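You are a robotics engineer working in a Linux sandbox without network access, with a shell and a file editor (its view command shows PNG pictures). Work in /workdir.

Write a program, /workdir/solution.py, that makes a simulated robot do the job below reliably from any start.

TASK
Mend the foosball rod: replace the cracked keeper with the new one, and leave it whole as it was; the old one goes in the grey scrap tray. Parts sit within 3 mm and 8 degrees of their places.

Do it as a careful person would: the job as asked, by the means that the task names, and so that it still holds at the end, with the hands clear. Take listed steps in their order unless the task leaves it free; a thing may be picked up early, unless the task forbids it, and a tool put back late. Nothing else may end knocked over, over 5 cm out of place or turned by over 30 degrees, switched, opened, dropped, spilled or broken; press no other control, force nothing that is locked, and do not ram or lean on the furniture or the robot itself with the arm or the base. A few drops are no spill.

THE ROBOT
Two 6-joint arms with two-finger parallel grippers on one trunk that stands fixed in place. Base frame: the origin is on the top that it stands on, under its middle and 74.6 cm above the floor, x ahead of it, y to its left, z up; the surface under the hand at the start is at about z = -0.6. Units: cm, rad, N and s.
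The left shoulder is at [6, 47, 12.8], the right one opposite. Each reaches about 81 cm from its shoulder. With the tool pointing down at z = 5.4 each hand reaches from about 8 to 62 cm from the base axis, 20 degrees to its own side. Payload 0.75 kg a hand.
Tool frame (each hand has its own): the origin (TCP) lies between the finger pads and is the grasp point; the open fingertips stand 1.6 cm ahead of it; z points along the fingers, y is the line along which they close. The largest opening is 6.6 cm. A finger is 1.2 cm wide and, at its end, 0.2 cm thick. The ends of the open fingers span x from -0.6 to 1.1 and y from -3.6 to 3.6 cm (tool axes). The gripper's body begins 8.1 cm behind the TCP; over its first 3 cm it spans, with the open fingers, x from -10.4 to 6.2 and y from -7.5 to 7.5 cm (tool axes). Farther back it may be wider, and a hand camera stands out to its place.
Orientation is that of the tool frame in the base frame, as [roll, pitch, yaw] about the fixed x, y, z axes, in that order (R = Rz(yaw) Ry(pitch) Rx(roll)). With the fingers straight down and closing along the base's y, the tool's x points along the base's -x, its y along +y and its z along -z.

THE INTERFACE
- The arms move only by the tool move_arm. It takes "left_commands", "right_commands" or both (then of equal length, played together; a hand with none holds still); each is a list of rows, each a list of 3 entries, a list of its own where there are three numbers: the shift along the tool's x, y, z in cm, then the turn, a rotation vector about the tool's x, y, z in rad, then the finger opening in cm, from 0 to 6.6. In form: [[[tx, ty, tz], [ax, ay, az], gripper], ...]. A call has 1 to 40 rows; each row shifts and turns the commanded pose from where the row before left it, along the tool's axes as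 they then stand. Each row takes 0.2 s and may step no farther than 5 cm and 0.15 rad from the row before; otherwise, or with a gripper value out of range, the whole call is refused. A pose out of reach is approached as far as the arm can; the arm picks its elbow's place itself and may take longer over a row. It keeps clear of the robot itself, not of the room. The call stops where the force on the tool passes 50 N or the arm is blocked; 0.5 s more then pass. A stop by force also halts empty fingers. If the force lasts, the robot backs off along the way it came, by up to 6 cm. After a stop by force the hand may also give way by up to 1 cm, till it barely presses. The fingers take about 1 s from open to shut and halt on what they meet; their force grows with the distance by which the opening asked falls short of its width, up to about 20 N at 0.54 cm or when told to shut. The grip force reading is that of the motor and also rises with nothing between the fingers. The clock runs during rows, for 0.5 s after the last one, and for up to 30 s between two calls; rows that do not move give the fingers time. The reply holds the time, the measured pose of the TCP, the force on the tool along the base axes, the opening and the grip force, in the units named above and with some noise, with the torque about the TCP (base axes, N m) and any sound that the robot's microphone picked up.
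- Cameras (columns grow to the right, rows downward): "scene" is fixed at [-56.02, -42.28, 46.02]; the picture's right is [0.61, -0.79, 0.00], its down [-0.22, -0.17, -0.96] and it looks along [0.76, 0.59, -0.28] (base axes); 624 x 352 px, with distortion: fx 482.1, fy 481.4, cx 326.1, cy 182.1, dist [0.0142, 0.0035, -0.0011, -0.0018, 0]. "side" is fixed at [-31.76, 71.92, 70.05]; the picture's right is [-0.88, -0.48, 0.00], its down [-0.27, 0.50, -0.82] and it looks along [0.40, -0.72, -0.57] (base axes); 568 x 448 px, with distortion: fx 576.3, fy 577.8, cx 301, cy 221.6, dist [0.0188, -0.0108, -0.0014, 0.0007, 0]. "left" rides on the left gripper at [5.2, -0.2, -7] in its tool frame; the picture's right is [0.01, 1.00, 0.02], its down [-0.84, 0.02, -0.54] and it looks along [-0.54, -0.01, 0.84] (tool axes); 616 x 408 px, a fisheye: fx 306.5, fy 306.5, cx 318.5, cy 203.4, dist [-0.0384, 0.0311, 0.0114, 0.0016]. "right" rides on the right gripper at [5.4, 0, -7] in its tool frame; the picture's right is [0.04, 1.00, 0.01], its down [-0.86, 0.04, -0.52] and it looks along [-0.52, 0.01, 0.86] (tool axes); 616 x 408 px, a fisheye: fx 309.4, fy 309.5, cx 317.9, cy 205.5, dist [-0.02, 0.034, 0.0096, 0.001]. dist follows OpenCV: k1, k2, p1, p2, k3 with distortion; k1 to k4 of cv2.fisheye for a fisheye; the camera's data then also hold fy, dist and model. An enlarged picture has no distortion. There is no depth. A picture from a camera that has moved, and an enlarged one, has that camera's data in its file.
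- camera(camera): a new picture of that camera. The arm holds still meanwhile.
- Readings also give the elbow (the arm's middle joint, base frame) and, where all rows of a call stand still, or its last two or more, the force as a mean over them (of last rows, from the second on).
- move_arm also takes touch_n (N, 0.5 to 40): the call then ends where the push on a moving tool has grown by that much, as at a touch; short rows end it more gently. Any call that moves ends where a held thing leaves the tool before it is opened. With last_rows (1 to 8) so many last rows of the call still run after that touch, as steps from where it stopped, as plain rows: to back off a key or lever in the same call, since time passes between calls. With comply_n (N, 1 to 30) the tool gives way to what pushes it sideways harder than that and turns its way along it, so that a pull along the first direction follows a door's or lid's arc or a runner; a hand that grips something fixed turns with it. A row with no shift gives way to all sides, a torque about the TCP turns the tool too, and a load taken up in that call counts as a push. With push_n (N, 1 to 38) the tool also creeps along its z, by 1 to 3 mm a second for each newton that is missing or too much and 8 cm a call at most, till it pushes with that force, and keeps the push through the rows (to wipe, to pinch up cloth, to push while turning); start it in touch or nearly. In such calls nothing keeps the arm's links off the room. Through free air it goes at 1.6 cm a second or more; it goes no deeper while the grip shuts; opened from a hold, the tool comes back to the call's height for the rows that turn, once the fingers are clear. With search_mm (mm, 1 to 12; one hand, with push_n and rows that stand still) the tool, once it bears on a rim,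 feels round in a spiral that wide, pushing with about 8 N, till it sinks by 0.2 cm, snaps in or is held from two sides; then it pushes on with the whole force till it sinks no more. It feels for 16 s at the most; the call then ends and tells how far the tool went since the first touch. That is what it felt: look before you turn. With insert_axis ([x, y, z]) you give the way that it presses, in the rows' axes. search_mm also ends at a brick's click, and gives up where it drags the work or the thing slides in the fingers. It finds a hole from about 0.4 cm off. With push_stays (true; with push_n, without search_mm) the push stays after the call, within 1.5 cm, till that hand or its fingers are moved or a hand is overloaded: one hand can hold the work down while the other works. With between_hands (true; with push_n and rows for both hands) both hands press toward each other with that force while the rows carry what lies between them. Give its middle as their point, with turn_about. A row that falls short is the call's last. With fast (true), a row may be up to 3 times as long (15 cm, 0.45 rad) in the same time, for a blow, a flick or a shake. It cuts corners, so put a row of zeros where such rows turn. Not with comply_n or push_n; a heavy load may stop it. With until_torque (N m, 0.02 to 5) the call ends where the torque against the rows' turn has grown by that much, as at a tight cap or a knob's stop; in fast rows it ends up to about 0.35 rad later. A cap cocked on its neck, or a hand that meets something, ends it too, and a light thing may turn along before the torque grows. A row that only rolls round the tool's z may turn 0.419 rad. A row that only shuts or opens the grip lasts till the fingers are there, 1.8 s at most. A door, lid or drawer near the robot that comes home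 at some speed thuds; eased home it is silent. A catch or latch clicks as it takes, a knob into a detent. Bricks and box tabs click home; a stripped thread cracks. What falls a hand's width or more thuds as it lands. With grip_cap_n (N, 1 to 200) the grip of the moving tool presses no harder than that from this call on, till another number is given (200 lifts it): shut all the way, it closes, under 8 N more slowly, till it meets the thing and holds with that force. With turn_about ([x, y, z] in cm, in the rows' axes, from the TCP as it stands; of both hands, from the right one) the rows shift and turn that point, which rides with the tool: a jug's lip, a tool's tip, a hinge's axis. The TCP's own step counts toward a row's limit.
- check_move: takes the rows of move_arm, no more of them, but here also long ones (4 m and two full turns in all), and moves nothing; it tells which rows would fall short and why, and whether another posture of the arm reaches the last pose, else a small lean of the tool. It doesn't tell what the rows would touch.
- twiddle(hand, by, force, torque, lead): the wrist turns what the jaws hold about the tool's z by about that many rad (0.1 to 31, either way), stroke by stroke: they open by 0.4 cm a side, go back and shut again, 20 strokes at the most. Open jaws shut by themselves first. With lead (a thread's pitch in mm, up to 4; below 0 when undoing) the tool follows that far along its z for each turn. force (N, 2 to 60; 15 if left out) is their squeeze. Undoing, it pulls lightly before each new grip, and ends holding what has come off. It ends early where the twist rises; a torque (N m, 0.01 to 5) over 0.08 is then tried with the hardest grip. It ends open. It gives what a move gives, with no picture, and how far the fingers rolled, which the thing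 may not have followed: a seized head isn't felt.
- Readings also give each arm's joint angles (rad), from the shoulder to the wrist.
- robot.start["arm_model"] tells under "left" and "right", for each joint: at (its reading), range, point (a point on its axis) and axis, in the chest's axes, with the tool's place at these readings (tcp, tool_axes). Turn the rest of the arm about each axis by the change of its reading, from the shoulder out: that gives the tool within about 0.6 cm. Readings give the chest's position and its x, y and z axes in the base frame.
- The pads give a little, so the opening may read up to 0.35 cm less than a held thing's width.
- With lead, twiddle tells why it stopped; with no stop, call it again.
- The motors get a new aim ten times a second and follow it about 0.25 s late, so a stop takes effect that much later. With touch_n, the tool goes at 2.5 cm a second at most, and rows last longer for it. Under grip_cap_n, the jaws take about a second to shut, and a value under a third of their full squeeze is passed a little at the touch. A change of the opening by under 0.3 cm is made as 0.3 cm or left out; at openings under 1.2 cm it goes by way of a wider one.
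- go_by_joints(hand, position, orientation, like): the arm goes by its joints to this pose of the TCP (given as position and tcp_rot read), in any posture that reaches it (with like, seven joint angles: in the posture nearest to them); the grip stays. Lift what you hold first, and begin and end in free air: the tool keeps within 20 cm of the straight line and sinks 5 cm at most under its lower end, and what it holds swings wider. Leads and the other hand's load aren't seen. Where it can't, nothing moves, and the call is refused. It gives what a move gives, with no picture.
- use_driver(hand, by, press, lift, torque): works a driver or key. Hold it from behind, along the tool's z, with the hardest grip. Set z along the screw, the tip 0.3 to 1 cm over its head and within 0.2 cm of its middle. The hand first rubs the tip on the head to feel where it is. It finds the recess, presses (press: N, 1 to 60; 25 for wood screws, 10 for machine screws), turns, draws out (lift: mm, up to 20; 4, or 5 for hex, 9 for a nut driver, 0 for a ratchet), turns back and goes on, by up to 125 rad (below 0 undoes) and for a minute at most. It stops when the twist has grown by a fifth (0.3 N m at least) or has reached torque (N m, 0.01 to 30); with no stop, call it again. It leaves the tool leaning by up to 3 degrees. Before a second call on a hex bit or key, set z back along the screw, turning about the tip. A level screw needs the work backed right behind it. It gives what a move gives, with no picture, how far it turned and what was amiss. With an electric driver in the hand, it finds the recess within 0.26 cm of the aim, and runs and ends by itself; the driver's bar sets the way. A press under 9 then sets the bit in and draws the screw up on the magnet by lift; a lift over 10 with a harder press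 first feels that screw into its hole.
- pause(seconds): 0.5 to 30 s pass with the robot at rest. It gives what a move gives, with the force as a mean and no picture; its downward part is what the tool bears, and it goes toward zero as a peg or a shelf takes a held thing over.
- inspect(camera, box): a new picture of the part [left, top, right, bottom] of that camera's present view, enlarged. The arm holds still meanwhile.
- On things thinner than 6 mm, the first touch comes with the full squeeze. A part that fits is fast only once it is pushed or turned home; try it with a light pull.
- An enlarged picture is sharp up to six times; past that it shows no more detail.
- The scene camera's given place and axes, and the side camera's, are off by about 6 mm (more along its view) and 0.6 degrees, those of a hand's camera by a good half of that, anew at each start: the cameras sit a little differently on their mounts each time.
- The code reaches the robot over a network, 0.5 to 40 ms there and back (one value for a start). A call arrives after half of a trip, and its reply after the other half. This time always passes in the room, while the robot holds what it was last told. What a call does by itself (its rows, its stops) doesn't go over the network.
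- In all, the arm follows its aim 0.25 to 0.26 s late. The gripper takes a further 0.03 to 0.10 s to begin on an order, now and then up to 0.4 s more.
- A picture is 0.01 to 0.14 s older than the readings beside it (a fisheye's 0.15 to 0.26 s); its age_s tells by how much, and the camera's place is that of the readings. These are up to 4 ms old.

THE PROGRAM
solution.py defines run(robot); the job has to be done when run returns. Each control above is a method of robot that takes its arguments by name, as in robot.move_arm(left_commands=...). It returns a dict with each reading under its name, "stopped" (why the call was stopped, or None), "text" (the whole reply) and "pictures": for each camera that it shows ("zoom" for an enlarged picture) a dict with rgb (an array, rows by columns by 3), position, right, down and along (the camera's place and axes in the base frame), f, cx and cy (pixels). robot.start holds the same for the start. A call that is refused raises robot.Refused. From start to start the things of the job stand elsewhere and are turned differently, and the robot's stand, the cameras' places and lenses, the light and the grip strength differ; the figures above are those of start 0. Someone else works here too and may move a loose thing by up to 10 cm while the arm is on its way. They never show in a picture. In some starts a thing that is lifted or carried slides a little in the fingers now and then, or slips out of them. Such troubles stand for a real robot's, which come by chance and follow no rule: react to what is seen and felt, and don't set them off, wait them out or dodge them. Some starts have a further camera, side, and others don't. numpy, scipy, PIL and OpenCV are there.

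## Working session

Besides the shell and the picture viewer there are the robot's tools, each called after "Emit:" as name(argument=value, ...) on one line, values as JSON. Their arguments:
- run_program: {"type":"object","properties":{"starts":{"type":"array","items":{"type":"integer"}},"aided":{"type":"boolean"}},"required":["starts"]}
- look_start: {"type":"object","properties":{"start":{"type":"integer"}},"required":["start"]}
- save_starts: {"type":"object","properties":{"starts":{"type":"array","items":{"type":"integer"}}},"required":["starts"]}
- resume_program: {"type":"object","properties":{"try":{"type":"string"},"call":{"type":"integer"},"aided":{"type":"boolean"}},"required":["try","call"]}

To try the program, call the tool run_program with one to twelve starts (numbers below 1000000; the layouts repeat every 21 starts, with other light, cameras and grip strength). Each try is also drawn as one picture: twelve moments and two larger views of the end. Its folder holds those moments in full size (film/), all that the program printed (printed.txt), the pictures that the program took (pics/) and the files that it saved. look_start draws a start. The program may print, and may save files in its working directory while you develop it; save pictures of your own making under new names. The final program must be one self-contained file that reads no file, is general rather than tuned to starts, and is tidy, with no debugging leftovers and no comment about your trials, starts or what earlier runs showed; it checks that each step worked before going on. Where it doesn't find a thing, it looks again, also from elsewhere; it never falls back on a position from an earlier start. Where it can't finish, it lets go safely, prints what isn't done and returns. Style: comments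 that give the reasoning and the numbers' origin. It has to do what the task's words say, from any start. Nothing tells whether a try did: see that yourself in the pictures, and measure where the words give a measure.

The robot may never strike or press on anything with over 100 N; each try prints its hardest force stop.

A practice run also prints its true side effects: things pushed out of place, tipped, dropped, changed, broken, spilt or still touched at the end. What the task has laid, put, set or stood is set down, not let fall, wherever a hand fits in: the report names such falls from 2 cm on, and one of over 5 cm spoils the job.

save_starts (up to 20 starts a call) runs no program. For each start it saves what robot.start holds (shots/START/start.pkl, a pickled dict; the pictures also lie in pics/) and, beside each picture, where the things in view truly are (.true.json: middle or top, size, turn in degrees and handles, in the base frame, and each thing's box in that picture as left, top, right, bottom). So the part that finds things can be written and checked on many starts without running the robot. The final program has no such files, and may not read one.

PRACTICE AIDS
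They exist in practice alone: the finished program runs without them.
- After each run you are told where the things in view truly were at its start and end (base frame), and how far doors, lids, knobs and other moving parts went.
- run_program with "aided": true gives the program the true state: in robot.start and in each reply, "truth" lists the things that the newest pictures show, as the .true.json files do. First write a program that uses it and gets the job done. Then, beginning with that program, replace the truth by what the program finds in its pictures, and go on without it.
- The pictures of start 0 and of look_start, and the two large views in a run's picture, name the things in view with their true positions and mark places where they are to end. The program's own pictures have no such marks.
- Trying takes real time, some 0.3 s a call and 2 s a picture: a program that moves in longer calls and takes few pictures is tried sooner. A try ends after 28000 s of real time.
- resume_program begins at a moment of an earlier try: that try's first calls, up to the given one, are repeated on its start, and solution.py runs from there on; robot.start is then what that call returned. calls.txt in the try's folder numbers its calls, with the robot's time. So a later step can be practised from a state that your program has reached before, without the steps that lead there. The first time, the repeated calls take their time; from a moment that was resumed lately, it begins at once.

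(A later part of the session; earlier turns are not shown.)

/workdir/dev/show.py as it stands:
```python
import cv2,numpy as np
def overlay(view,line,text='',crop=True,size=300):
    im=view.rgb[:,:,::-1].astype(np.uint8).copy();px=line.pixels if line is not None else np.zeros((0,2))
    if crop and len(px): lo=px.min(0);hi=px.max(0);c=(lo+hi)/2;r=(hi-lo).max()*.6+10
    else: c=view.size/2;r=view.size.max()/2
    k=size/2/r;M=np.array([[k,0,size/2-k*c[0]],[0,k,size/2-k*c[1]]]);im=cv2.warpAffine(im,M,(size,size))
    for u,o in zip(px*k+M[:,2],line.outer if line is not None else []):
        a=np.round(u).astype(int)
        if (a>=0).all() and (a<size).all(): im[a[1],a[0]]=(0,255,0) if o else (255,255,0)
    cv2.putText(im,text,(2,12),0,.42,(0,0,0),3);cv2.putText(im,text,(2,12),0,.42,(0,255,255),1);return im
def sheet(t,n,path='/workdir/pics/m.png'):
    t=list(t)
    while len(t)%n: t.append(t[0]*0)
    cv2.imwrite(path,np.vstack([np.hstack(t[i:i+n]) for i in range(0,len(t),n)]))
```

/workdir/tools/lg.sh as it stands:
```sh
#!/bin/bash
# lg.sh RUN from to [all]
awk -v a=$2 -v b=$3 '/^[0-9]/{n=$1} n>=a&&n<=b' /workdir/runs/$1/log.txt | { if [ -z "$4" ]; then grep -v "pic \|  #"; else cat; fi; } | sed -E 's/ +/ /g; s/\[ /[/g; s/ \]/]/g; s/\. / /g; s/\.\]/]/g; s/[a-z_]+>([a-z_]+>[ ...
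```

View /workdir/runs/047_start17/film.png

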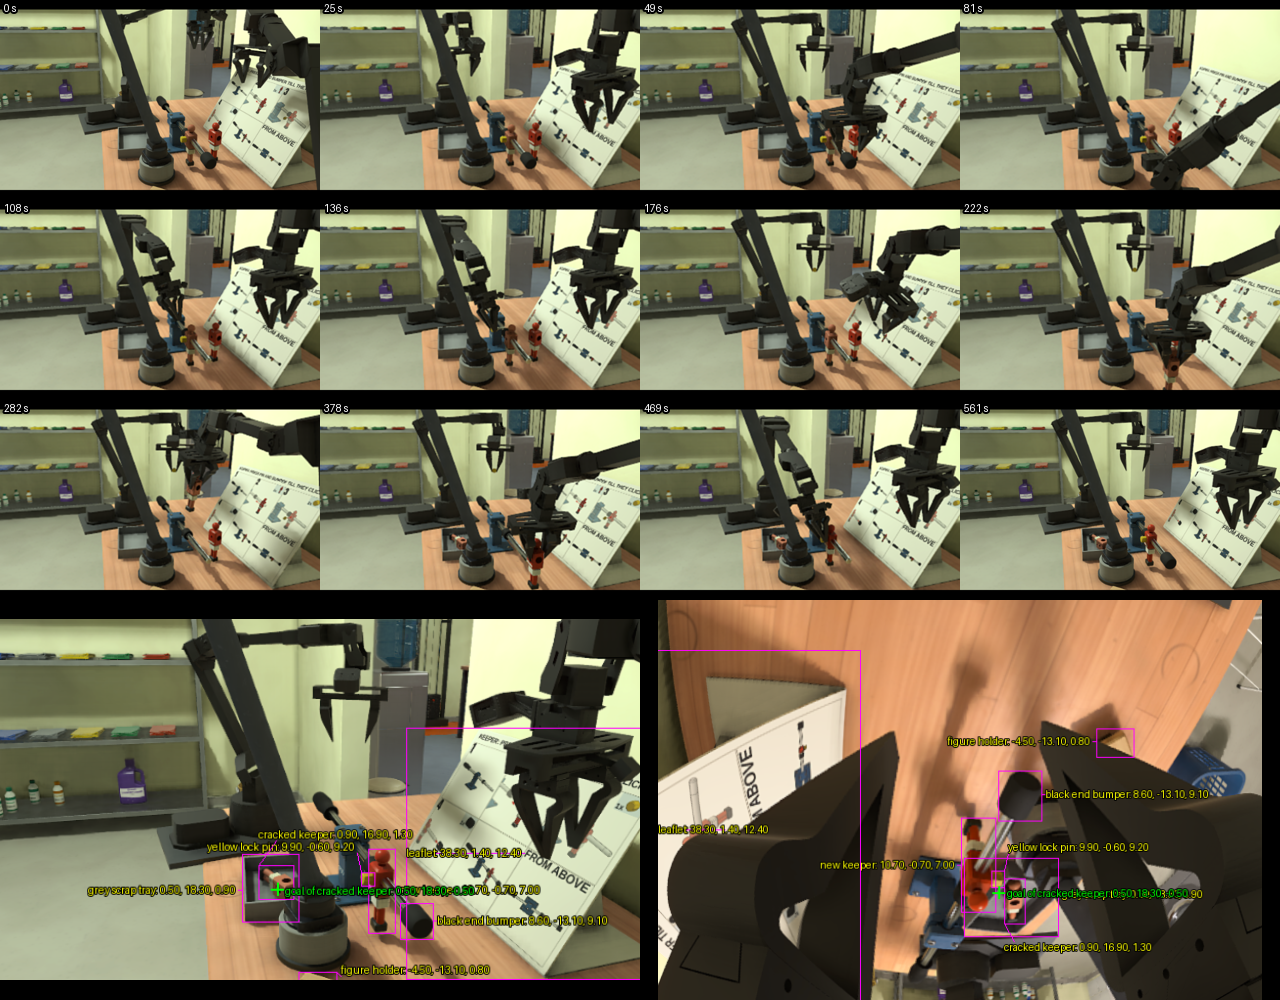

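```bash
cd /workdir && grep -E "^212 " runs/047_start17/log.txt | cut -c1-700; grep "confirm tray" runs/047_start17/log.txt; W=200 tools/lg.sh 047_start17 212 240 | head -20; ls runs/047_start17/pics | sed -n '1,400p' | grep -E "^(19[6-9]|20[0-9]|21[0-6])" | tr '\n' ' '; cat tools/pics.py
```

```text
212 t311 r step>scrap>set_down>let_go 14 p [-13.8  -12.65  -5.72] F [-16.  -6. -10.] g 4.25 0.1 stopped in row 6 (right hand): the force on the tool passed its limit at 61 N (the readings are from after the stop) (hand on the robot's body); the commanded pose is now the measured one
   => confirm tray True 16 [-18.84 -14.56  -9.92   0.29  -0.09 175.16] [17.54 11.37  7.1 ]
   => confirm tray True 16 [-18.46 -14.71 -10.04   0.1    0.16 175.11] [18.23 11.37  7.1 ]
   => confirm tray True 1 [-18.45 -14.71 -10.02   0.08   0.14 175.11] [18.23 11.37  7.1 ]
   => confirm tray False 1 [-18.44 -14.72 -10.03   0.05   0.12 175.1 ] False
   => confirm tray True 16 [-17.07 -13.39 -10.1    0.29   0.26 175.98] [17.54 11.37  7.1 ]
212 t311 r set_down>let_go 14 p [-13.8 -12.65 -5.72] F [-16 -6 -10] g 4.25 0.1 stopped in row 6 (right hand): the force on the tool passed its limit at 61 N (the readings are from after the stop) (han
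 => let_go old [-15.87 -13.4 -6.29 -20.63 77.7 11.01]
237 t326 r viewpoints>retire>travel 22 p [-3.01 -4.68 7.29] F [-10 -0 -1] g 4.25 0.0
238 t330 r viewpoints>retire>travel 21 p [23.83 9.17 15.01] F [-7 1 3] g 4.25 0.0
239 t333 r viewpoints>grip 5 p [23.83 9.16 15.01] F [-0 -0 -1] g 6.6 0.1
201_zoom.json 201_zoom.png 202_zoom.json 202_zoom.png 203_zoom.json 203_zoom.png 204_zoom.json 204_zoom.png 205_zoom.json 205_zoom.png 206_zoom.json 206_zoom.png 211_zoom.json 211_zoom.png 212_zoom.json 212_zoom.png 213_zoom.json 213_zoom.png 214_zoom.json 214_zoom.png 215_zoom.json 215_zoom.png 216_zoom.json 216_zoom.png import sys,cv2,glob,numpy as np,os;sys.path.insert(0,'/workdir/dev')
from show import sheet
if os.path.exists('/workdir/pics/m.png'): os.remove('/workdir/pics/m.png')
S=int(sys.argv[2]);t=[];D=f'/workdir/runs/{sys.argv[1]}'
calls=[l.split()[0] for l in open(D+'/calls.txt') if l.split()[3:4] in(['inspect'],['camera'])];files=sorted([f for f in glob.glob(D+'/pics/*.png') if '/000_' not in f],key=lambda f:int(os.path.basename(f).split('_')[0]))
for n in sys.argv[3:]:
    im=cv2.imread(files[calls.index(n)]);k=S/max(im.shape);im=cv2.resize(im,None,fx=k,fy=k,interpolation=cv2.INTER_AREA)
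    o=np.zeros((S,S,3),np.uint8);o[:im.shape[0],:im.shape[1]]=im[:S,:S];cv2.putText(o,n,(2,12),0,.45,(0,255,255),1);t.append(o)
sheet(t,min(len(t),1240//S))
```

```bash
cd /workdir && cat dev/z9.py; cat dev/replay.py; grep -l "robot's body" runs/*/log.txt runs/*/calls.txt 2>/dev/null | head -20; sed -n 1,179p src/c_world.py
```

```text
import sys
from replay import replay
import plan
g=replay(sys.argv[1],int(sys.argv[2]));globals().update({k:v for k,v in g.items() if not k.startswith('_') and k not in('run','print')});w=job.world;L,R=job.arms
def why(arm,T,gap):
    q=arm.posture(T[None]);o=[f'lee{arm.chain.leeway(q)[0]:.2f}']
    if arm.chain.leeway(q)[0]<0: return o[0]
    B=set(w.bodies());t=arm.clearance(q,B,gap,fine=True)[0];o.append(f'table/guard{t:.1f}')
    for b in B:
        c=arm.clearance(q,B-{b},gap,fine=True)[0]
        if c<min(1.5,t): o.append(f'{b}{c:.1f}')
    return ' '.join(o)
d=plan.d
exec(sys.argv[3])
"""replay(run, upto) -> namespace of the program, job, with the state just after call `upto`"""
import pickle,glob,os,cv2,sys,numpy as np
class Stop(BaseException): pass
def replay(run,upto,own=True,hook=None):
    D=f'/workdir/runs/{run}';start,R=pickle.load(open(D+'/replies.pkl','rb'))
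    files=iter(sorted([f for f in glob.glob(D+'/pics/*.png') if '/000_' not in f],key=lambda f:int(os.path.basename(f).split('_')[0])))
    class Rb:
        Refused=type('Refused',(Exception,),{});n=0
        def __getattr__(s,k):
            def call(**a):
                if s.n>=min(upto,len(R)): raise Stop
                kk,aa,o=R[s.n];s.n+=1
                if kk!=k: print('diverged at',s.n);raise Stop
                o={**o,'pictures':{c:{**p,'rgb':cv2.imread(next(files))[:,:,::-1].copy()} for c,p in o['pictures'].items()}}
                return o
            return call
    r=Rb();r.start=start;os.makedirs('/tmp/rp',exist_ok=True);os.chdir('/tmp/rp');g={'__name__':'sol'}
    exec(compile(open(D+'/solution.py' if own else '/workdir/solution.py').read(),'solution.py','exec'),g)
    g['run']=g.get('_run2',g['run']);init=g['Job'].__init__
    def i(s,robot): init(s,robot);g['job']=s
    g['Job'].__init__=i;vi=g['View'].__init__
    def v(s,*a): vi(s,*a);g['last_view']=s
    g['View'].__init__=v
    if hook: hook(g)
    try: g['run'](r)
    except Stop: pass
    except g['Setback'] as e: print('setback',e)
    os.chdir('/workdir');g.pop('__name__');return g
runs/010_start15/log.txt
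runs/014_start12/log.txt
runs/015_start12/log.txt
runs/015_start5/log.txt
runs/016_start3/log.txt
runs/016_start8/log.txt
runs/018_start122/log.txt
runs/019_start122/log.txt
runs/019_start138/log.txt
runs/021_start147/log.txt
runs/021_start149/log.txt
runs/022_start201/log.txt
runs/022_start202/log.txt
runs/023_start220/log.txt
runs/023_start222/log.txt
runs/026_start29/log.txt
runs/026_start33/log.txt
runs/027_start12/log.txt
runs/028_start306/log.txt
runs/029_start12/log.txt
# ---------------------------------------------------------------------------
# What is known of the room: a tree of frames under one Kalman filter.
# ---------------------------------------------------------------------------

HANDS = ("left", "right")
JOINTS = [0, 1, 3, 4, 5, 6]  # the third of the seven listed angles is no joint on this arm


def read_tool(reply, hand):
    axes = Rotation.from_euler("xyz", reply[hand + "_tcp_rot"]).as_matrix()
    return pose(axes, reply[hand + "_position"])


def read_camera(picture):
    axes = np.column_stack([picture["right"], picture["down"], picture["along"]])
    return pose(Rotation.from_matrix(axes).as_matrix(), picture["position"])


class Chain:
    """An arm's kinematics, for one posture or a stack of them."""

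    def __init__(self, model, chest):
        self.at = np.array(model["at"])[JOINTS]
        self.low, self.high = np.array(model["range"])[JOINTS].T
        self.points = np.array(model["point"])[JOINTS] + chest
        self.axes = unit(np.array(model["axis"])[JOINTS])
        axes = Rotation.from_matrix(np.array(model["tool_axes"]).T).as_matrix()
        self.end = pose(axes, model["tcp"] + chest)

    def forward(self, angles):
        """The tool's pose, and each joint's point and axis."""
        turns = shift(self.points) @ spin(self.axes * (angles - self.at)[..., None]) \
            @ shift(-self.points)
        links = np.stack(list(itertools.accumulate(np.moveaxis(turns, -3, 0), np.matmul)), -3)
        return (links[..., 5, :, :] @ self.end, (links @ shift(self.points))[..., :3, 3],
                (links[..., :3, :3] @ self.axes[:, :, None])[..., 0])

    def tool(self, angles):
        return self.forward(angles)[0]

    def rates(self, angles):
        """The tool's pose, and its motion in its own axes per radian of each joint."""
        tool, points, axes = self.forward(angles)
        sweep = np.cross(axes, tool[..., None, :3, 3] - points)
        both = np.concatenate([sweep @ tool[..., :3, :3], axes @ tool[..., :3, :3]], -1)
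        return tool, both.swapaxes(-1, -2)

    def solve(self, goals, seed):
        """Angles for each goal, by damped Newton steps; nan where it is out of reach."""
        angles = np.broadcast_to(seed, goals.shape[:-2] + (6,)).copy()
        lever = np.repeat([1.0, 20.0], 3)  # turns count by the hand's length
        for _ in range(30):
            tool, rates = self.rates(angles)
            miss, rates = offset(tool, goals) * lever, rates * lever[:, None]
            if np.abs(miss).max() < 1e-3:
                break
            back = rates.swapaxes(-1, -2)
            step = np.linalg.solve(back @ rates + 0.05 * np.eye(6), back @ miss[..., None])[..., 0]
            angles += step / np.maximum(np.abs(step).max(-1, keepdims=True) / 0.5, 1)
        angles = (angles + np.pi) % (2 * np.pi) - np.pi
        return np.where(length(miss)[..., None] < 0.02, angles, np.nan)

    def leeway(self, angles):
        """How far, in rad, a posture is from the joints' ends, from a stretched
        elbow and from a straight wrist, where the tool can't be steered well."""
        room = np.minimum(angles - self.low, self.high - angles).min(-1)
        return np.nan_to_num(np.min([room, angles[..., 2] - 0.3, angles[..., 4] - 0.15], 0), nan=-1)


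def spread(cm, rad):
    return np.r_[np.broadcast_to(cm, 3), np.broadcast_to(rad, 3)]


class World:
    """Each frame has a pose in its parent and six error terms in the filter.

    A hand's frame hangs on its arm's, whose terms are the offsets between the
    joints' readings and their true angles. So every picture that shows a known
    thing also calibrates the camera and the arm that took it.
    """

    def __init__(self, start):
        self.frames, self.covariance = {}, np.zeros((0, 0))
        self.chains, self.angles, self.offsets, self.mounts = {}, {}, {}, {}
        self.put("post", None, pose(), spread(0, 0), POST)
        for hand in HANDS:
            self.chains[hand] = Chain(start["arm_model"][hand], np.array(start["chest position"]))
            self.angles[hand] = np.array(start[hand + "_joint angles"])[JOINTS]
            self.offsets[hand] = np.zeros(6)
            self.mounts[hand] = inv(read_tool(start, hand)) @ read_camera(start["pictures"][hand])
            # Offsets of this size give the stated 2 to 6 degrees at the fingers.
            self.put(hand + " arm", None, pose(), [0.02, 0.025, 0.025, 0.035, 0.045, 0.035])
            self.put(hand, hand + " arm", pose(), spread(0.03, 0.002), hand_shape(6.6))
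            self.put(hand + " eye", hand, self.mounts[hand], spread(0.3, 0.006))
            self.put(hand + " forearm", None, pose(), spread(0, 0), FOREARM)
            self.follow(hand, read_tool(start, hand))
        self.fixed = [camera for camera in start["pictures"] if camera not in HANDS]
        for camera in self.fixed:  # stated: off by 6 mm, more along the view, and 0.6 degrees
            self.put(camera + " eye", None, read_camera(start["pictures"][camera]),
                     spread(0.8, 0.011))

    def put(self, name, parent, local, doubt, shape=None):
        """Sets a frame afresh, with these standard errors along its parent's axes."""
        if name not in self.frames:
            count = len(self.covariance)
            self.frames[name] = SimpleNamespace(terms=slice(count, count + 6), shape=None)
            self.covariance = np.pad(self.covariance, (0, 6))
        frame = self.frames[name]
        frame.parent, frame.local, frame.shape = parent, local, shape
        self.covariance[frame.terms] = self.covariance[:, frame.terms] = 0
        self.loosen(name, doubt)

    def loosen(self, name, doubt):
        frame = self.frames[name]
        axes = np.kron(np.eye(2), frame.local[:3, :3])
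        self.covariance[frame.terms, frame.terms] += (axes.T * np.square(doubt)) @ axes

    def trace(self, name, trial=None):
        """A frame's pose in the base frame and its motion per error term."""
        if name is None:
            return pose(), np.zeros((6, len(self.covariance)))
        frame = self.frames[name]
        above, rates = self.trace(frame.parent, trial)
        change = np.zeros(6) if trial is None else trial[frame.terms]
        if name.endswith(" arm"):
            hand = name.split()[0]
            local, own = self.chains[hand].rates(self.angles[hand] + self.offsets[hand] + change)
        else:
            local, own = nudged(frame.local, change), np.eye(6)
        rates = adjoint(inv(local)) @ rates
        rates[:, frame.terms] = own
        return above @ local, rates

    def between(self, origin, name, trial=None):
        """The same as trace, but as seen from another frame."""
        (first, first_rates), (second, rates) = self.trace(origin, trial), self.trace(name, trial)
        local = inv(first) @ second
        return local, rates - adjoint(inv(local)) @ first_rates

    def place(self, name, origin=None):
        return self.between(origin, name)[0]

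    def doubt(self, name, origin):
        rates = self.between(origin, name)[1]
        return np.sqrt(np.abs(np.diag(rates @ self.covariance @ rates.T)))

    def attach(self, name, parent):
        """From now on the frame rides with this parent."""
        frame, mapping = self.frames[name], np.eye(len(self.covariance))
        frame.local, mapping[frame.terms] = self.between(parent, name)
        frame.parent = parent
        self.covariance = mapping @ self.covariance @ mapping.T

    def accept(self, change, covariance):
        self.covariance = (covariance + covariance.T) / 2
        for name, frame in self.frames.items():
            if name.endswith(" arm"):
                self.offsets[name.split()[0]] += change[frame.terms]
            else:
                frame.local = nudged(frame.local, change[frame.terms])

    def follow(self, hand, reading, joints=None):
        """Takes in a new reading of the tool, which is steadier than the joints' own."""
        chain, frame = self.chains[hand], self.frames[hand]
        angles = chain.solve(reading, self.angles[hand] if joints is None else joints)
        # What the offsets don't explain (0.4 mm, 2 mrad) changes over half a radian.
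        keep = np.exp(-length(angles - self.angles[hand]) / 0.5 - 0.005)
        frame.local = nudged(pose(), keep * offset(pose(), frame.local))
        self.covariance[frame.terms] *= keep
        self.covariance[:, frame.terms] *= keep
        self.loosen(hand, spread(0.04, 0.002) * np.sqrt(1 - keep ** 2))
        self.angles[hand] = angles
        _, points, axes = chain.forward(angles + self.offsets[hand])
        back = unit(np.cross(axes[4], np.cross(points[2] - points[4], axes[4])))
        self.frames[hand + " forearm"].local = pose(
            np.column_stack([np.cross(axes[4], back), axes[4], back]), points[4])

    def bodies(self):
        return [name for name, frame in self.frames.items() if frame.shape]
```

```bash
cd /workdir && cat src/b_things.py; head -c 600 runs/047_start17/calls.txt; grep -E "^212 " runs/047_start17/calls.txt | cut -c1-300
```

```text
# ---------------------------------------------------------------------------
# The things. Sizes are in cm, measured on enlarged pictures from several sides.
# The stand's frame lies on the rod's axis in the middle of the keeper's seat,
# with x toward the bumper, y the way the pin goes in, and z up.
# ---------------------------------------------------------------------------

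PLAIN, RED, FADED, YELLOW, BLUE, BLACK, PALE = range(1, 8)
TABLE = -10.0
ROD_END = 12.9
ROD_HEIGHT = 9.5  # in the base frame, from the stated height of the table; good to 1 cm


def keeper_shape(shirt):
    """Origin in the middle of the bore, which runs along x; z points to the head."""
    return Shape(
        [block((-1.8, 1.8), (-1.4, 1.4), (-2.65, 1.95), shirt, 0.3, 0.3),
         turned(Z, [(1.95, 0.6), (2.6, 0.6)], shirt, 24),
         ball((0, 0, 3.34), 1.15, shirt),
         block((-1.4, 1.4), (-1.05, 1.05), (-4.6, -2.68), PALE, 0.3, 0.25),
         turned(Z, [(-7.25, 0.62), (-4.6, 0.62)], shirt, 24, (-0.55, 0, 0)),
         turned(Z, [(-7.25, 0.62), (-4.6, 0.62)], shirt, 24, (0.55, 0, 0)),
         block((-1.2, 1.2), (-1.0, 1.0), (-8.65, -7.25), BLACK, 0.2, 0.2)],
        [rim(ring(X, side * 1.8, 0.84), side * X) for side in (-1, 1)]
        + [rim(ring(Y, side * 1.4, 0.43), side * Y) for side in (-1, 1)])


def tray_shape(long, wide):
    """Origin on the table under its middle; x runs along it. Its size varies."""
    x, y, z, wall = 8.6 * long, 6.05 * wide, 3.55, 0.3
    return Shape([block((-x, x), sorted((s * y, s * (y - wall))), (0, z), PALE) for s in (-1, 1)]
                 + [block(sorted((s * x, s * (x - wall))), (-y, y), (0, z), PALE) for s in (-1, 1)]
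                 + [block((wall - x, x - wall), (wall - y, y - wall), (0, 0.4))], rough=True)


@functools.lru_cache(maxsize=None)
def hand_shape(gap):
    """The gripper in tool axes. Only the fingers' ends are matched to pictures."""
    def finger(side, sections, colour=None):
        return Solid([(x, side * (gap / 2 + y), z) for z, xs, ys in sections
                      for x in xs for y in ys], colour)
    end = [(1.6, (-0.17, 0.85), (0.02, 0.18)), (-3.2, (-1.8, 1.8), (0.45, 2.3))]
    # The root overlaps the end, and so hides the seam between them.
    root = [(-2.9, (-1.8, 1.8), (0.4, 2.3)), (-5.5, (-2.7, 2.5), (0.4, 2.6)),
            (-8.1, (-2.2, 2.2), (0.4, 2.6))]
    return Shape([finger(side, end, BLACK) for side in (-1, 1)]
                 + [finger(side, root) for side in (-1, 1)]
                 + [block((-2.8, 2.8), (-7.5, 7.5), (-11.3, -8.1)),  # rail
                    block((-10.4, -3), (-2.4, 2.4), (-15, -9.8)),  # housing on its back
                    block((3, 6.2), (-1.2, 1.2), (-9.5, -7.6)),  # camera
                    block((-3, 3), (-3, 3), (-22.5, -11.3))])  # motors, up to the wrist


STAND = Shape([
    block((-20.45, -9.5), (-5.0, 5.0), (-10, -9.4), BLUE, 0.3),  # plate
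    block((-17.15, -12.85), (-1.8, 1.8), (-9.8, -1.65), BLUE, 0.3, 0.3),  # column
    block((-17.5, -12.5), (-2.6, 2.6), (-1.95, -0.1), BLUE, 0.3, 0.3),  # clamp
    block((-17.5, -12.5), (-2.6, 2.6), (0.1, 1.95), BLUE, 0.3, 0.3),
    turned(X, [(-4.6, 1.29), (-4.4, 1.49), (-2.03, 1.49), (-1.83, 1.29)], BLACK),  # collar
    turned(X, [(-24, 0.79), (ROD_END, 0.79)]),  # the rod mirrors the room and has no sure edge
    turned(X, [(-34, 1.9), (-23, 1.9)], sides=12)])  # handle
# The pin's origin is in the middle of its head, the bumper's in its own middle;
# both go home along their own -x, as the keeper does.
PIN = Shape([turned(X, [(-0.8, 0.84), (-0.69, 0.95), (0.69, 0.95), (0.8, 0.84)], YELLOW, 8),
             turned(X, [(-1.3, 0.39), (-0.8, 0.39)], PLAIN, 24),
             turned(X, [(-3.5, 0.13), (-2.9, 0.3), (-0.8, 0.3)], PLAIN, 24)])
BUMPER, REVERSED_BUMPER = (
    Shape([turned(axis, [(-1.69, 1.59), (1.44, 1.59), (1.69, 1.34)], BLACK)],
          [rim(ring(axis, -1.69, 1.05), -axis)]) for axis in (X, -X))
# The robot's own post, in the base frame: foot, collar, hub, and a pole that leans back.
# The sizes are those at which check_move says that the hand would meet it.
POST = Shape([turned(Z, [(-1, 5.1), (5.7, 5.1)], sides=16),
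              turned(Z, [(5.7, 3.55), (8.8, 3.55)], sides=16),
              block((-2.25, 2.25), (-2.25, 2.25), (8.8, 10.3)),
              Solid(np.vstack([ring(Z, z, 1.55, 12, (0.15 - 0.35 * (z - 10), 0, 0))
                               for z in (10, 45)]))])
# The leaflet is an A3 sheet that leans back; its origin is the middle of its foot.
LEAN = spin(-27 * DEG * X)
LEAFLET = Shape([Solid(apply(LEAN, block((-21, 21), (0, 0.2), (0, 29.7)).corners), PALE)],
                rough=True)
FOREARM = Shape([block((-3.4, 3.4), (-3.4, 3.4), (0, 12)), block((-2, 2), (-2, 2), (12, 32))])


def turns(axis, degrees):
    return spin(np.outer(degrees, axis) * DEG)


def combined(*stacks):
    """Every product of one pose from each stack."""
    return functools.reduce(lambda a, b: (a.reshape(-1, 1, 4, 4) @ b).reshape(-1, 4, 4), stacks)


def grasps(closings, depth):
    """Tool poses in a part's frame: from its +z, tilted about the closing line, with
    the hand either way round. The pads meet the part so far beyond the TCP."""
    return combined(closings, turns(Y, range(-90, 91, 10)), turns(Z, [0, 180]),
                    spin(np.pi * X) @ shift((-0.2, 0, -depth)))


def resting(height, turn, yaws):
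    return shift((TABLE + height) * Z) @ turns(Z, yaws) @ turn


def keeper_part(shirt):
    # One that lies on its chest or back is taken by its sides, below the bore, and
    # one that stands in a tight place by its head.
    closings = np.array([pose(), shift(-1.7 * Z) @ spin(90 * DEG * Z),
                         *shift(3.34 * Z) @ turns(Z, range(0, 180, 30))])
    return SimpleNamespace(
        shape=keeper_shape(shirt), seat=pose(), stroke=ROD_END + 1.8, run_up=1.2, bite=3.0,
        alike=turns(Z, [0, 180]), grasps=grasps(closings[:1], 0.6), holds=grasps(closings, 0.6),
        rests=[resting(8.65, pose(), range(0, 360, 30)),
               resting(1.4, spin(90 * DEG * X), range(0, 360, 12)),
               resting(1.8, spin(90 * DEG * Y), range(0, 360, 12))])


# The pin is held by two of its flats: in the pads' middle, where it can slide a little
# without falling, or, off the table, by their tips.
PIN_GRASPS = np.vstack([grasps(shift(x * X) @ turns(X, np.arange(22.5, 360, 45)), depth)
                        for x, depth in ((0.3, 0.65), (0, 1.05))])
BUMPER_GRASPS = grasps(turns(X, range(0, 360, 30)), 0.5)
# A part has its seat on the stand, the stroke that frees it, the run-up in which it is
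# lined up, the bite from which on it stays by itself, the turns that leave it alike,
# grasps that bear a push and holds that will do to carry it, and its ways to rest on
# the table, the one it is best taken from first.
PARTS = {
    "old": keeper_part(FADED),
    "new": keeper_part(RED),
    "pin": SimpleNamespace(
        shape=PIN, seat=shift(-2.32 * Y) @ spin(-90 * DEG * Z), stroke=2.6, run_up=0.6, bite=1.7,
        alike=turns(X, range(0, 360, 45)), grasps=PIN_GRASPS, holds=PIN_GRASPS,
        rests=[resting(0.88, spin(22.5 * DEG * X), range(0, 360, 20)),
               resting(0.8, spin(90 * DEG * Y), [0, 22])]),
    "bumper": SimpleNamespace(
        shape=BUMPER, seat=shift(12.56 * X), stroke=ROD_END - 10.87, run_up=1.2, bite=1.5,
        alike=turns(X, range(0, 360, 30)), grasps=BUMPER_GRASPS, holds=BUMPER_GRASPS,
        rests=[resting(1.59, pose(), range(0, 360, 20)), resting(1.69, spin(90 * DEG * Y), [0]),
               resting(1.69, spin(-90 * DEG * Y), [0])])}
1 7.4 s move_arm
2 7.4 s inspect
3 13.9 s move_arm
4 13.9 s inspect
5 14.1 s inspect
6 15.7 s inspect
7 15.9 s inspect
8 16.0 s inspect
9 16.1 s inspect
10 16.3 s inspect
11 16.4 s inspect
12 16.5 s inspect
13 16.6 s inspect
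14 16.8 s inspect
15 16.9 s inspect
16 18.6 s inspect
17 19.0 s inspect
18 19.4 s inspect
19 19.5 s inspect
20 19.5 s inspect
21 20.0 s inspect
22 20.1 s inspect
23 20.6 s inspect
24 20.7 s inspect
25 20.9 s inspect
26 21.0 s inspect
27 21.1 s inspect
28 24.9 s move_arm
29 25.0 s inspect
30 25.8 s inspect
31 27.2 s inspect
32 28.6 s inspect
33 29.9 s inspect
34 30.1 s insp212 311.0 s move_arm
```

```bash
cd /workdir && export OMP_NUM_THREADS=1 && grep -H "robot's body" runs/0[2-4]*/log.txt | sed -E 's/ p \[.*g [0-9.]+ [0-9.]+ / /' | cut -c1-200 | tail -22; cd dev && time python3 z9.py 047_start17 211 "
for b in (0,1,2,3,4,5,7):
    T=R.tool@shift(-b*Z);print(b,T[:3,3].round(1),why(R,T,4.25))
for b in (1,2,3,5):
    T=shift(b*Z)@R.tool;print('up',b,why(R,T,4.25))
print(R.tool.round(2))
" 2>&1 | tail -18
```

```text
runs/041_start12/log.txt:333 t439 l assemble>step>put_on>thread>line_up 8 left hand out of reach, approached as far as the arm can: row 3 (row 3: the arm would meet the robot's body; short by 0.5 cm a
runs/041_start12/log.txt:336 t442 l assemble>step>put_on>thread>line_up 7 left hand out of reach, approached as far as the arm can: row 2 (row 2: the arm would meet the robot's body; short by 0.6 cm a
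runs/041_start12/log.txt:399 t531 l assemble>step>put_on>thread>line_up 8 left hand out of reach, approached as far as the arm can: row 3 (row 3: the arm would meet the robot's body; short by 0.6 cm a
runs/041_start12/log.txt:402 t534 l assemble>step>put_on>thread>line_up 7 left hand out of reach, approached as far as the arm can: row 3 (row 3: the arm would meet the robot's body; short by 0.5 cm a
runs/041_start33/log.txt:112 t123 l step>take_off>slide 9 left hand out of reach, approached as far as the arm can: row 3 (row 3: the arm would meet the robot's body; short by 0.5 cm and 0.017 rad) he
runs/041_start33/log.txt:113 t124 l step>take_off>slide 5 left hand out of reach, approached as far as the arm can: row 1 (row 1: the arm would meet the robot's body; short by 0.4 cm and 0.0 rad)
runs/041_start33/log.txt:272 t356 l assemble>step>put_on>thread>line_up 8 left hand out of reach, approached as far as the arm can: row 4 (row 4: the arm would meet the robot's body; short by 0.5 cm a
runs/041_start54/log.txt:110 t116 l step>take_off>take_mounted>take>settle 9 left hand out of reach, approached as far as the arm can: row 5 (row 5: the arm would meet the robot's body; short by 0.4 c
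runs/041_start54/log.txt:306 t395 l assemble>step>put_on>thread>line_up 8 left hand out of reach, approached as far as the arm can: row 3 (row 3: the arm would meet the robot's body; short by 0.5 cm a
runs/042_start12/log.txt:178 t224 r step>scrap 17 right hand out of reach, approached as far as the arm can: row 13 (row 13: the arm would meet the robot's body; short by 0.3 cm and 0.0 rad)
runs/042_start12/log.txt:180 t226 r step>scrap>set_down>slide 5 right hand out of reach, approached as far as the arm can: row 2 (row 2: the arm would meet the robot's body; short by 0.4 cm and 0.0 ra
runs/042_start12/log.txt:269 t334 l assemble>step>put_on>thread>line_up 8 left hand out of reach, approached as far as the arm can: row 4 (row 4: the arm would meet the robot's body; short by 0.6 cm a
runs/042_start12/log.txt:285 t350 l assemble>step>put_on>thread>enter>press>slide 9 left hand out of reach, approached as far as the arm can: row 6 (row 6: the arm would meet the robot's body; short b
runs/042_start12/log.txt:321 t382 l assemble>step>put_on>thread>enter>press>slide 9 left hand out of reach, approached as far as the arm can: row 6 (row 6: the arm would meet the robot's body; short b
runs/042_start12/log.txt:322 t383 l assemble>step>put_on>thread>enter>press>slide 5 left hand out of reach, approached as far as the arm can: row 1 (row 1: the arm would meet the robot's body; short b
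runs/045_start12/log.txt:283 t388 l assemble>step>put_on>thread>line_up 8 left hand out of reach, approached as far as the arm can: row 4 (row 4: the arm would meet the robot's body; short by 0.5 cm a
runs/045_start12/log.txt:301 t408 l assemble>step>put_on>thread>enter>press>slide 9 left hand out of reach, approached as far as the arm can: row 6 (row 6: the arm would meet the robot's body; short b
runs/045_start12/log.txt:302 t409 l assemble>step>put_on>thread>enter>press>slide 5 left hand out of reach, approached as far as the arm can: row 1 (row 1: the arm would meet the robot's body; short b
runs/045_start12/log.txt:305 t412 l assemble>step>put_on>press>slide 5 left hand out of reach, approached as far as the arm can: row 2 (row 2: the arm would meet the robot's body; short by 0.5 cm and 
runs/045_start17/log.txt:262 t351 r step>scrap>set_down>slide 9 right hand out of reach, approached as far as the arm can: row 6 (row 6: the arm would meet the robot's body; short by 1.0 cm and 0.017 
runs/047_start10/log.txt:220 t311 r step>scrap>set_down>slide 9 right hand out of reach, approached as far as the arm can: row 6 (row 6: the arm would meet the robot's body; short by 0.7 cm and 0.017 
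runs/047_start17/log.txt:212 t311 r step>scrap>set_down>let_go 14 stopped in row 6 (right hand): the force on the tool passed its limit at 61 N (the readings are from after the stop) (hand on the robo
    ~~~~~~^^^^^^^^^^^^
  File "solution.py", line 1350, in survey
    eyes.use(eyes.view(hand), eyes.landmarks)
    ~~~~~~~~^^^^^^^^^^^^^^^^^^^^^^^^^^^^^^^^^
  File "solution.py", line 1101, in use
    fit = match(self.world, view, names)
  File "solution.py", line 1944, in match
    f=_match(world,view,names)
  File "solution.py", line 683, in match
    trial, first = search(world, view, names), world.frames[names[0]]
                   ~~~~~~^^^^^^^^^^^^^^^^^^^^
  File "solution.py", line 657, in search
    line = silhouette(outline(world, view, names, margin=20))
                      ~~~~~~~^^^^^^^^^^^^^^^^^^^^^^^^^^^^^^^
  File "solution.py", line 624, in outline
    marks = np.arange(1, ends[-1], np.clip(ends[-1] / most, 2, 1600 / most))
                         ~~~~^^^^
IndexError: index -1 is out of bounds for axis 0 with size 0
real	0m3.588s
user	0m3.312s
sys	0m0.138s
```

```bash
cd /workdir && sed -n 1,175p src/d_vision.py
```

```text
# ---------------------------------------------------------------------------
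# Seeing: a shape's outline is drawn where the filter expects it, and is moved
# onto the picture's edges, first by a search and then by least squares.
# ---------------------------------------------------------------------------

RANDOM = np.random.default_rng(0)


def ramp(values, zero, one):
    return np.clip((values - zero) / (one - zero), 0, 1)


class View:
    """An enlarged picture, which has no distortion, and maps made of it."""

    def __init__(self, camera, picture):
        self.eye = camera + " eye"
        self.f, self.centre = picture["f"], np.array([picture["cx"], picture["cy"]])
        self.rgb = cv2.GaussianBlur(picture["rgb"].astype(np.float32), (0, 0), 0.7)
        self.size = np.array(self.rgb.shape[1::-1])
        # Soft classes from ratios of the channels, since light and cast differ.
        red, green, blue = np.moveaxis(self.rgb + 8, 2, 0)
        top = np.maximum(np.maximum(red, green), blue)
        low = np.minimum(np.minimum(red, green), blue)
        bright = top / np.percentile(top[::8, ::8], 85)
        self.colours = np.zeros((8,) + top.shape, np.float32)
        self.colours[RED] = ramp(green / red, 0.6, 0.43)
        self.colours[FADED] = ramp(green / red, 0.85, 0.6)
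        self.colours[YELLOW] = ramp(blue / green, 0.68, 0.33) * ramp(green / red, 0.48, 0.62)
        self.colours[BLUE] = ramp(red / blue, 1.0, 0.75)
        self.colours[BLACK] = ramp(bright, 0.5, 0.27) * ramp(low / top, 0.4, 0.6)
        self.colours[PALE] = ramp(low / top, 0.55, 0.8) * ramp(bright, 0.25, 0.45)
        self.levels = {}

    def project(self, points):
        return points[..., :2] / np.maximum(points[..., 2:], 0.5) * self.f + self.centre

    def holds(self, pixels, margin=-3):
        return ((pixels >= -margin) & (pixels < self.size + margin)).all(-1)

    def flow(self, points):
        """Pixels that these points move per small motion in the camera's axes."""
        depth = points[:, 2, None, None]
        slide = (np.eye(2, 3) - points[:, :2, None] / depth * Z) * self.f / depth
        return np.concatenate([slide, np.cross(points[:, None], slide)], 2)

    def level(self, step):
        """Edge directions and colours in cells of so many pixels, with an empty border."""
        if step not in self.levels:
            def coarse(layer):
                small = cv2.resize(layer, None, fx=1 / step, fy=1 / step,
                                   interpolation=cv2.INTER_AREA)
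                return np.pad(cv2.GaussianBlur(small, (0, 0), 1.5), 1)
            dx, dy = cv2.Sobel(self.rgb, -1, 1, 0) / 8, cv2.Sobel(self.rgb, -1, 0, 1) / 8
            xx, yy, xy = (np.einsum("ijk,ijk->ij", first, second)
                          for first, second in ((dx, dx), (dy, dy), (dx, dy)))
            # Directions go by their double angle, so that clutter averages to nothing.
            norm = (xx + yy + 30) / min(step / 2 + 0.5, 3)
            self.levels[step] = (coarse((xx - yy) / norm), coarse(2 * xy / norm),
                                 np.array([coarse(layer) for layer in self.colours]))
        return self.levels[step]

    def likeness(self, line, pixels, step):
        """How well an outline fits at each of many sets of pixels: it should run
        along edges, with its colour on the inside only."""
        cosine, sine, colours = self.level(step)
        rows, columns = cosine.shape

        def cells(inward):
            at = ((pixels + 0.5) / step + (1 - inward * line.normals)).astype(np.int32)
            return at[..., 1].clip(0, rows - 1) * columns + at[..., 0].clip(0, columns - 1)
        (nx, ny), on, layers = line.normals.T, cells(0), line.colours * rows * columns
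        return (cosine.take(on) * (nx * nx - ny * ny) + sine.take(on) * 2 * nx * ny
                + colours.take(layers + cells(2)) - 0.7 * colours.take(layers + cells(-2))).mean(-1)

    def edges_near(self, line, reach):
        """Along each normal: where edges lie, in pixels, how much each is believed,
        and how well the colour just inside the line is the body's own."""
        steps = np.arange(-reach - 2.5, reach + 2.6, 0.5)
        rays = line.pixels[:, None] + steps[:, None] * line.normals[:, None]
        along = line.normals[:, None, ::-1] * (1, -1)
        profile = sum(cv2.remap(self.rgb, (rays + side * along).astype(np.float32), None,
                                cv2.INTER_LINEAR, borderMode=cv2.BORDER_REPLICATE)
                      for side in (-2, -1, 0, 1, 2)) / 5
        slope = length(profile[:, 6:-4] - profile[:, 4:-6])
        slope = np.pad(slope, ((0, 0), (1, 1)), constant_values=1e3)
        before, slope, after = slope[:, :-2], slope[:, 1:-1], slope[:, 2:]
        peaks = (slope > before) & (slope >= after)
        bend = np.minimum(before + after - 2 * slope, -1e-6)
        places = steps[5:-5] + peaks * (before - after) / bend / 4  # the top of a parabola
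        at = rays.round().astype(int).clip(0, self.size - 1)
        colour = self.colours[line.colours[:, None], at[..., 1], at[..., 0]]
        agrees = ramp(colour[:, :-10] - 0.7 * colour[:, 10:], -0.4, 0.5)
        strong = slope ** 2 / (slope ** 2 + 8 ** 2)  # grain alone makes slopes of a few levels
        beliefs = peaks * strong * np.where(line.outer[:, None], agrees, 1)
        return places, beliefs, colour[:, len(steps) // 2 - 5]


def outline(world, view, names, trial=None, most=200, margin=-3, hiders=None):
    """Samples of the bodies' visible edges: points in the camera's frame, pixels,
    outward normals, colours, and whether they lie on a solid's silhouette."""
    camera, parts = world.trace(view.eye, trial)[0], []
    for number, name in enumerate(names):
        shape, local = world.frames[name].shape, inv(camera) @ world.trace(name, trial)[0]
        facing = np.einsum("ik,ijk->ij", inv(local)[:3, 3] - shape.edges[:, 0],
                           shape.edges[:, 2:]) > 0
        outer = facing[:, 0] != facing[:, 1]
        shown = np.nonzero(outer | facing.all(1) & shape.sharp)[0]
        first, second = apply(local, shape.edges[shown, 0]), apply(local, shape.edges[shown, 1])
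        spans = np.minimum(length(view.project(first) - view.project(second)), 900) + 1e-6
        ends = np.cumsum(spans)
        marks = np.arange(1, ends[-1], np.clip(ends[-1] / most, 2, 1600 / most))
        edge = np.searchsorted(ends, marks)
        way = (second - first)[edge]
        points = first[edge] + way * ((ends[edge] - marks) / spans[edge])[:, None]
        pixels = view.project(points)
        normals = unit(view.project(points + 0.01 * unit(way)) - pixels)[:, ::-1] * (1, -1)
        middles = apply(local, shape.middles[shown[edge]])
        inner = view.project(points + 0.01 * unit(middles - points))
        normals *= np.sign(((pixels - inner) * normals).sum(1, keepdims=True))
        seen = (points[:, 2] > 1) & view.holds(pixels, margin)
        parts.append([values[seen] for values in (
            np.full(len(edge), number), points, pixels, normals,
            shape.colours[shown[edge]], outer[shown[edge]])])
    fields = [np.concatenate(values) for values in zip(*parts)]
    seen, rays, ranges = np.ones(len(fields[1]), bool), unit(fields[1]), length(fields[1])
    for name in hiders or world.bodies():
        eye = inv(world.trace(name, trial)[0]) @ camera
        for solid in world.frames[name].shape.solids:
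            seen &= solid.entry(eye[:3, 3], rays @ eye[:3, :3].T) > ranges - 0.02
    labels = "bodies", "points", "pixels", "normals", "colours", "outer"
    return SimpleNamespace(**{label: values[seen] for label, values in zip(labels, fields)})


def silhouette(line, most=150):
    """At most so many of the line's outer samples."""
    chosen = np.nonzero(line.outer)[0]
    chosen = chosen[::len(chosen) // most + 1]
    return SimpleNamespace(**{label: values[chosen] for label, values in vars(line).items()})


def search(world, view, names):
    """Tries poses drawn from the filter's doubt, ever closer round the best ones,
    and returns the error terms that explain the winner."""
    line = silhouette(outline(world, view, names, margin=20))
    if len(line.points) < 15:
        return None
    local, rates = world.between(view.eye, names[0])
    doubt = rates @ world.covariance @ rates.T + 1e-10 * np.eye(6)
    flow = (view.flow(line.points) @ adjoint(local)).reshape(-1, 6)
    metric = flow.T @ flow / len(flow)
    blur = np.sqrt(np.trace(metric @ doubt))
    if blur < 3:
        return np.zeros(len(world.covariance))
    points, trust = apply(inv(local), line.points), np.linalg.inv(doubt)
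    tries = 1.5 * RANDOM.normal(size=(3000, 6)) @ np.linalg.cholesky(doubt).T
    # No cell is wider than a quarter of the doubt, nor so wide that the shape is lost.
    widest = min(blur / 4, length(line.pixels.std(0)) / 8)
    for step in [s for s in (8, 8, 4, 4, 2, 2) if s <= max(widest, 2)] + [1, 1]:
        scores = view.likeness(line, view.project(apply(nudged(local, tries), points)), step)
        best = tries[np.argsort(0.003 * ((tries @ trust) * tries).sum(1) - scores)[:40]]
        stir = np.linalg.cholesky(np.linalg.inv(trust + metric / (0.8 * step) ** 2))
        tries = np.vstack([best, np.repeat(best, 20, 0) + RANDOM.normal(size=(800, 6)) @ stir.T])
    return world.covariance @ rates.T @ trust @ best[0]


def match(world, view, names):
    """Fits a group of bodies to a picture without changing the world. Returns the
    fit, with each body's share of silhouette that lies on an edge, or None if
    too little of them would show."""
    trial, first = search(world, view, names), world.frames[names[0]]
    if trial is None:
        return None
    for reach in 9, 5, 3:
        line = outline(world, view, names, trial)
```

```bash
cd /workdir/dev && export OMP_NUM_THREADS=1 && sed -i 's/^g=replay(sys.argv\[1\],int(sys.argv\[2\]));/import os\ng=replay(sys.argv[1],int(sys.argv[2]),hook=lambda g:[g["_sc_"+s[0]](*s[1:]) for s in eval(os.environ.get("SC","[]"))]);/' z9.py && time SC="[('losetray',6),('noside',)]" python3 z9.py 047_start17 211 "
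for b in (0,1,2,3,4,5,7):
    T=R.tool@shift(-b*Z);print(b,T[:3,3].round(1),why(R,T,4.25))
for b in (1,2,3,5):
    T=shift(b*Z)@R.tool;print('up',b,why(R,T,4.25))
print(R.tool.round(2))
" 2>&1 | tail -16
```

```text
SOUGHT scene True
0 [-15.6 -13.4  -5.7] lee0.08 table/guard0.7 tray0.2 stand0.5
1 [-14.9 -13.   -5.1] lee0.09 table/guard0.1
2 [-14.2 -12.6  -4.5] lee0.09 table/guard0.1
3 [-13.4 -12.3  -4. ] lee0.10 table/guard0.0
4 [-12.7 -11.9  -3.4] lee0.10 table/guard0.1 stand-0.2
5 [-12.  -11.5  -2.8] lee0.10 table/guard-0.2 stand-0.4
7 [-10.5 -10.8  -1.7] lee0.11 table/guard-1.1
up 1 lee0.09 table/guard0.8 stand0.6
up 2 lee0.09 table/guard1.1 stand0.9
up 3 lee0.10 table/guard1.7 stand0.9
up 5 lee0.12 table/guard2.2 stand1.3
[[  0.59   0.35  -0.73 -15.61]
 [  0.09  -0.93  -0.37 -13.37]
 [ -0.8    0.15  -0.58  -5.7 ]
 [  0.     0.     0.     1.  ]]
real	1m0.246s
user	0m59.204s
sys	0m0.492s
```

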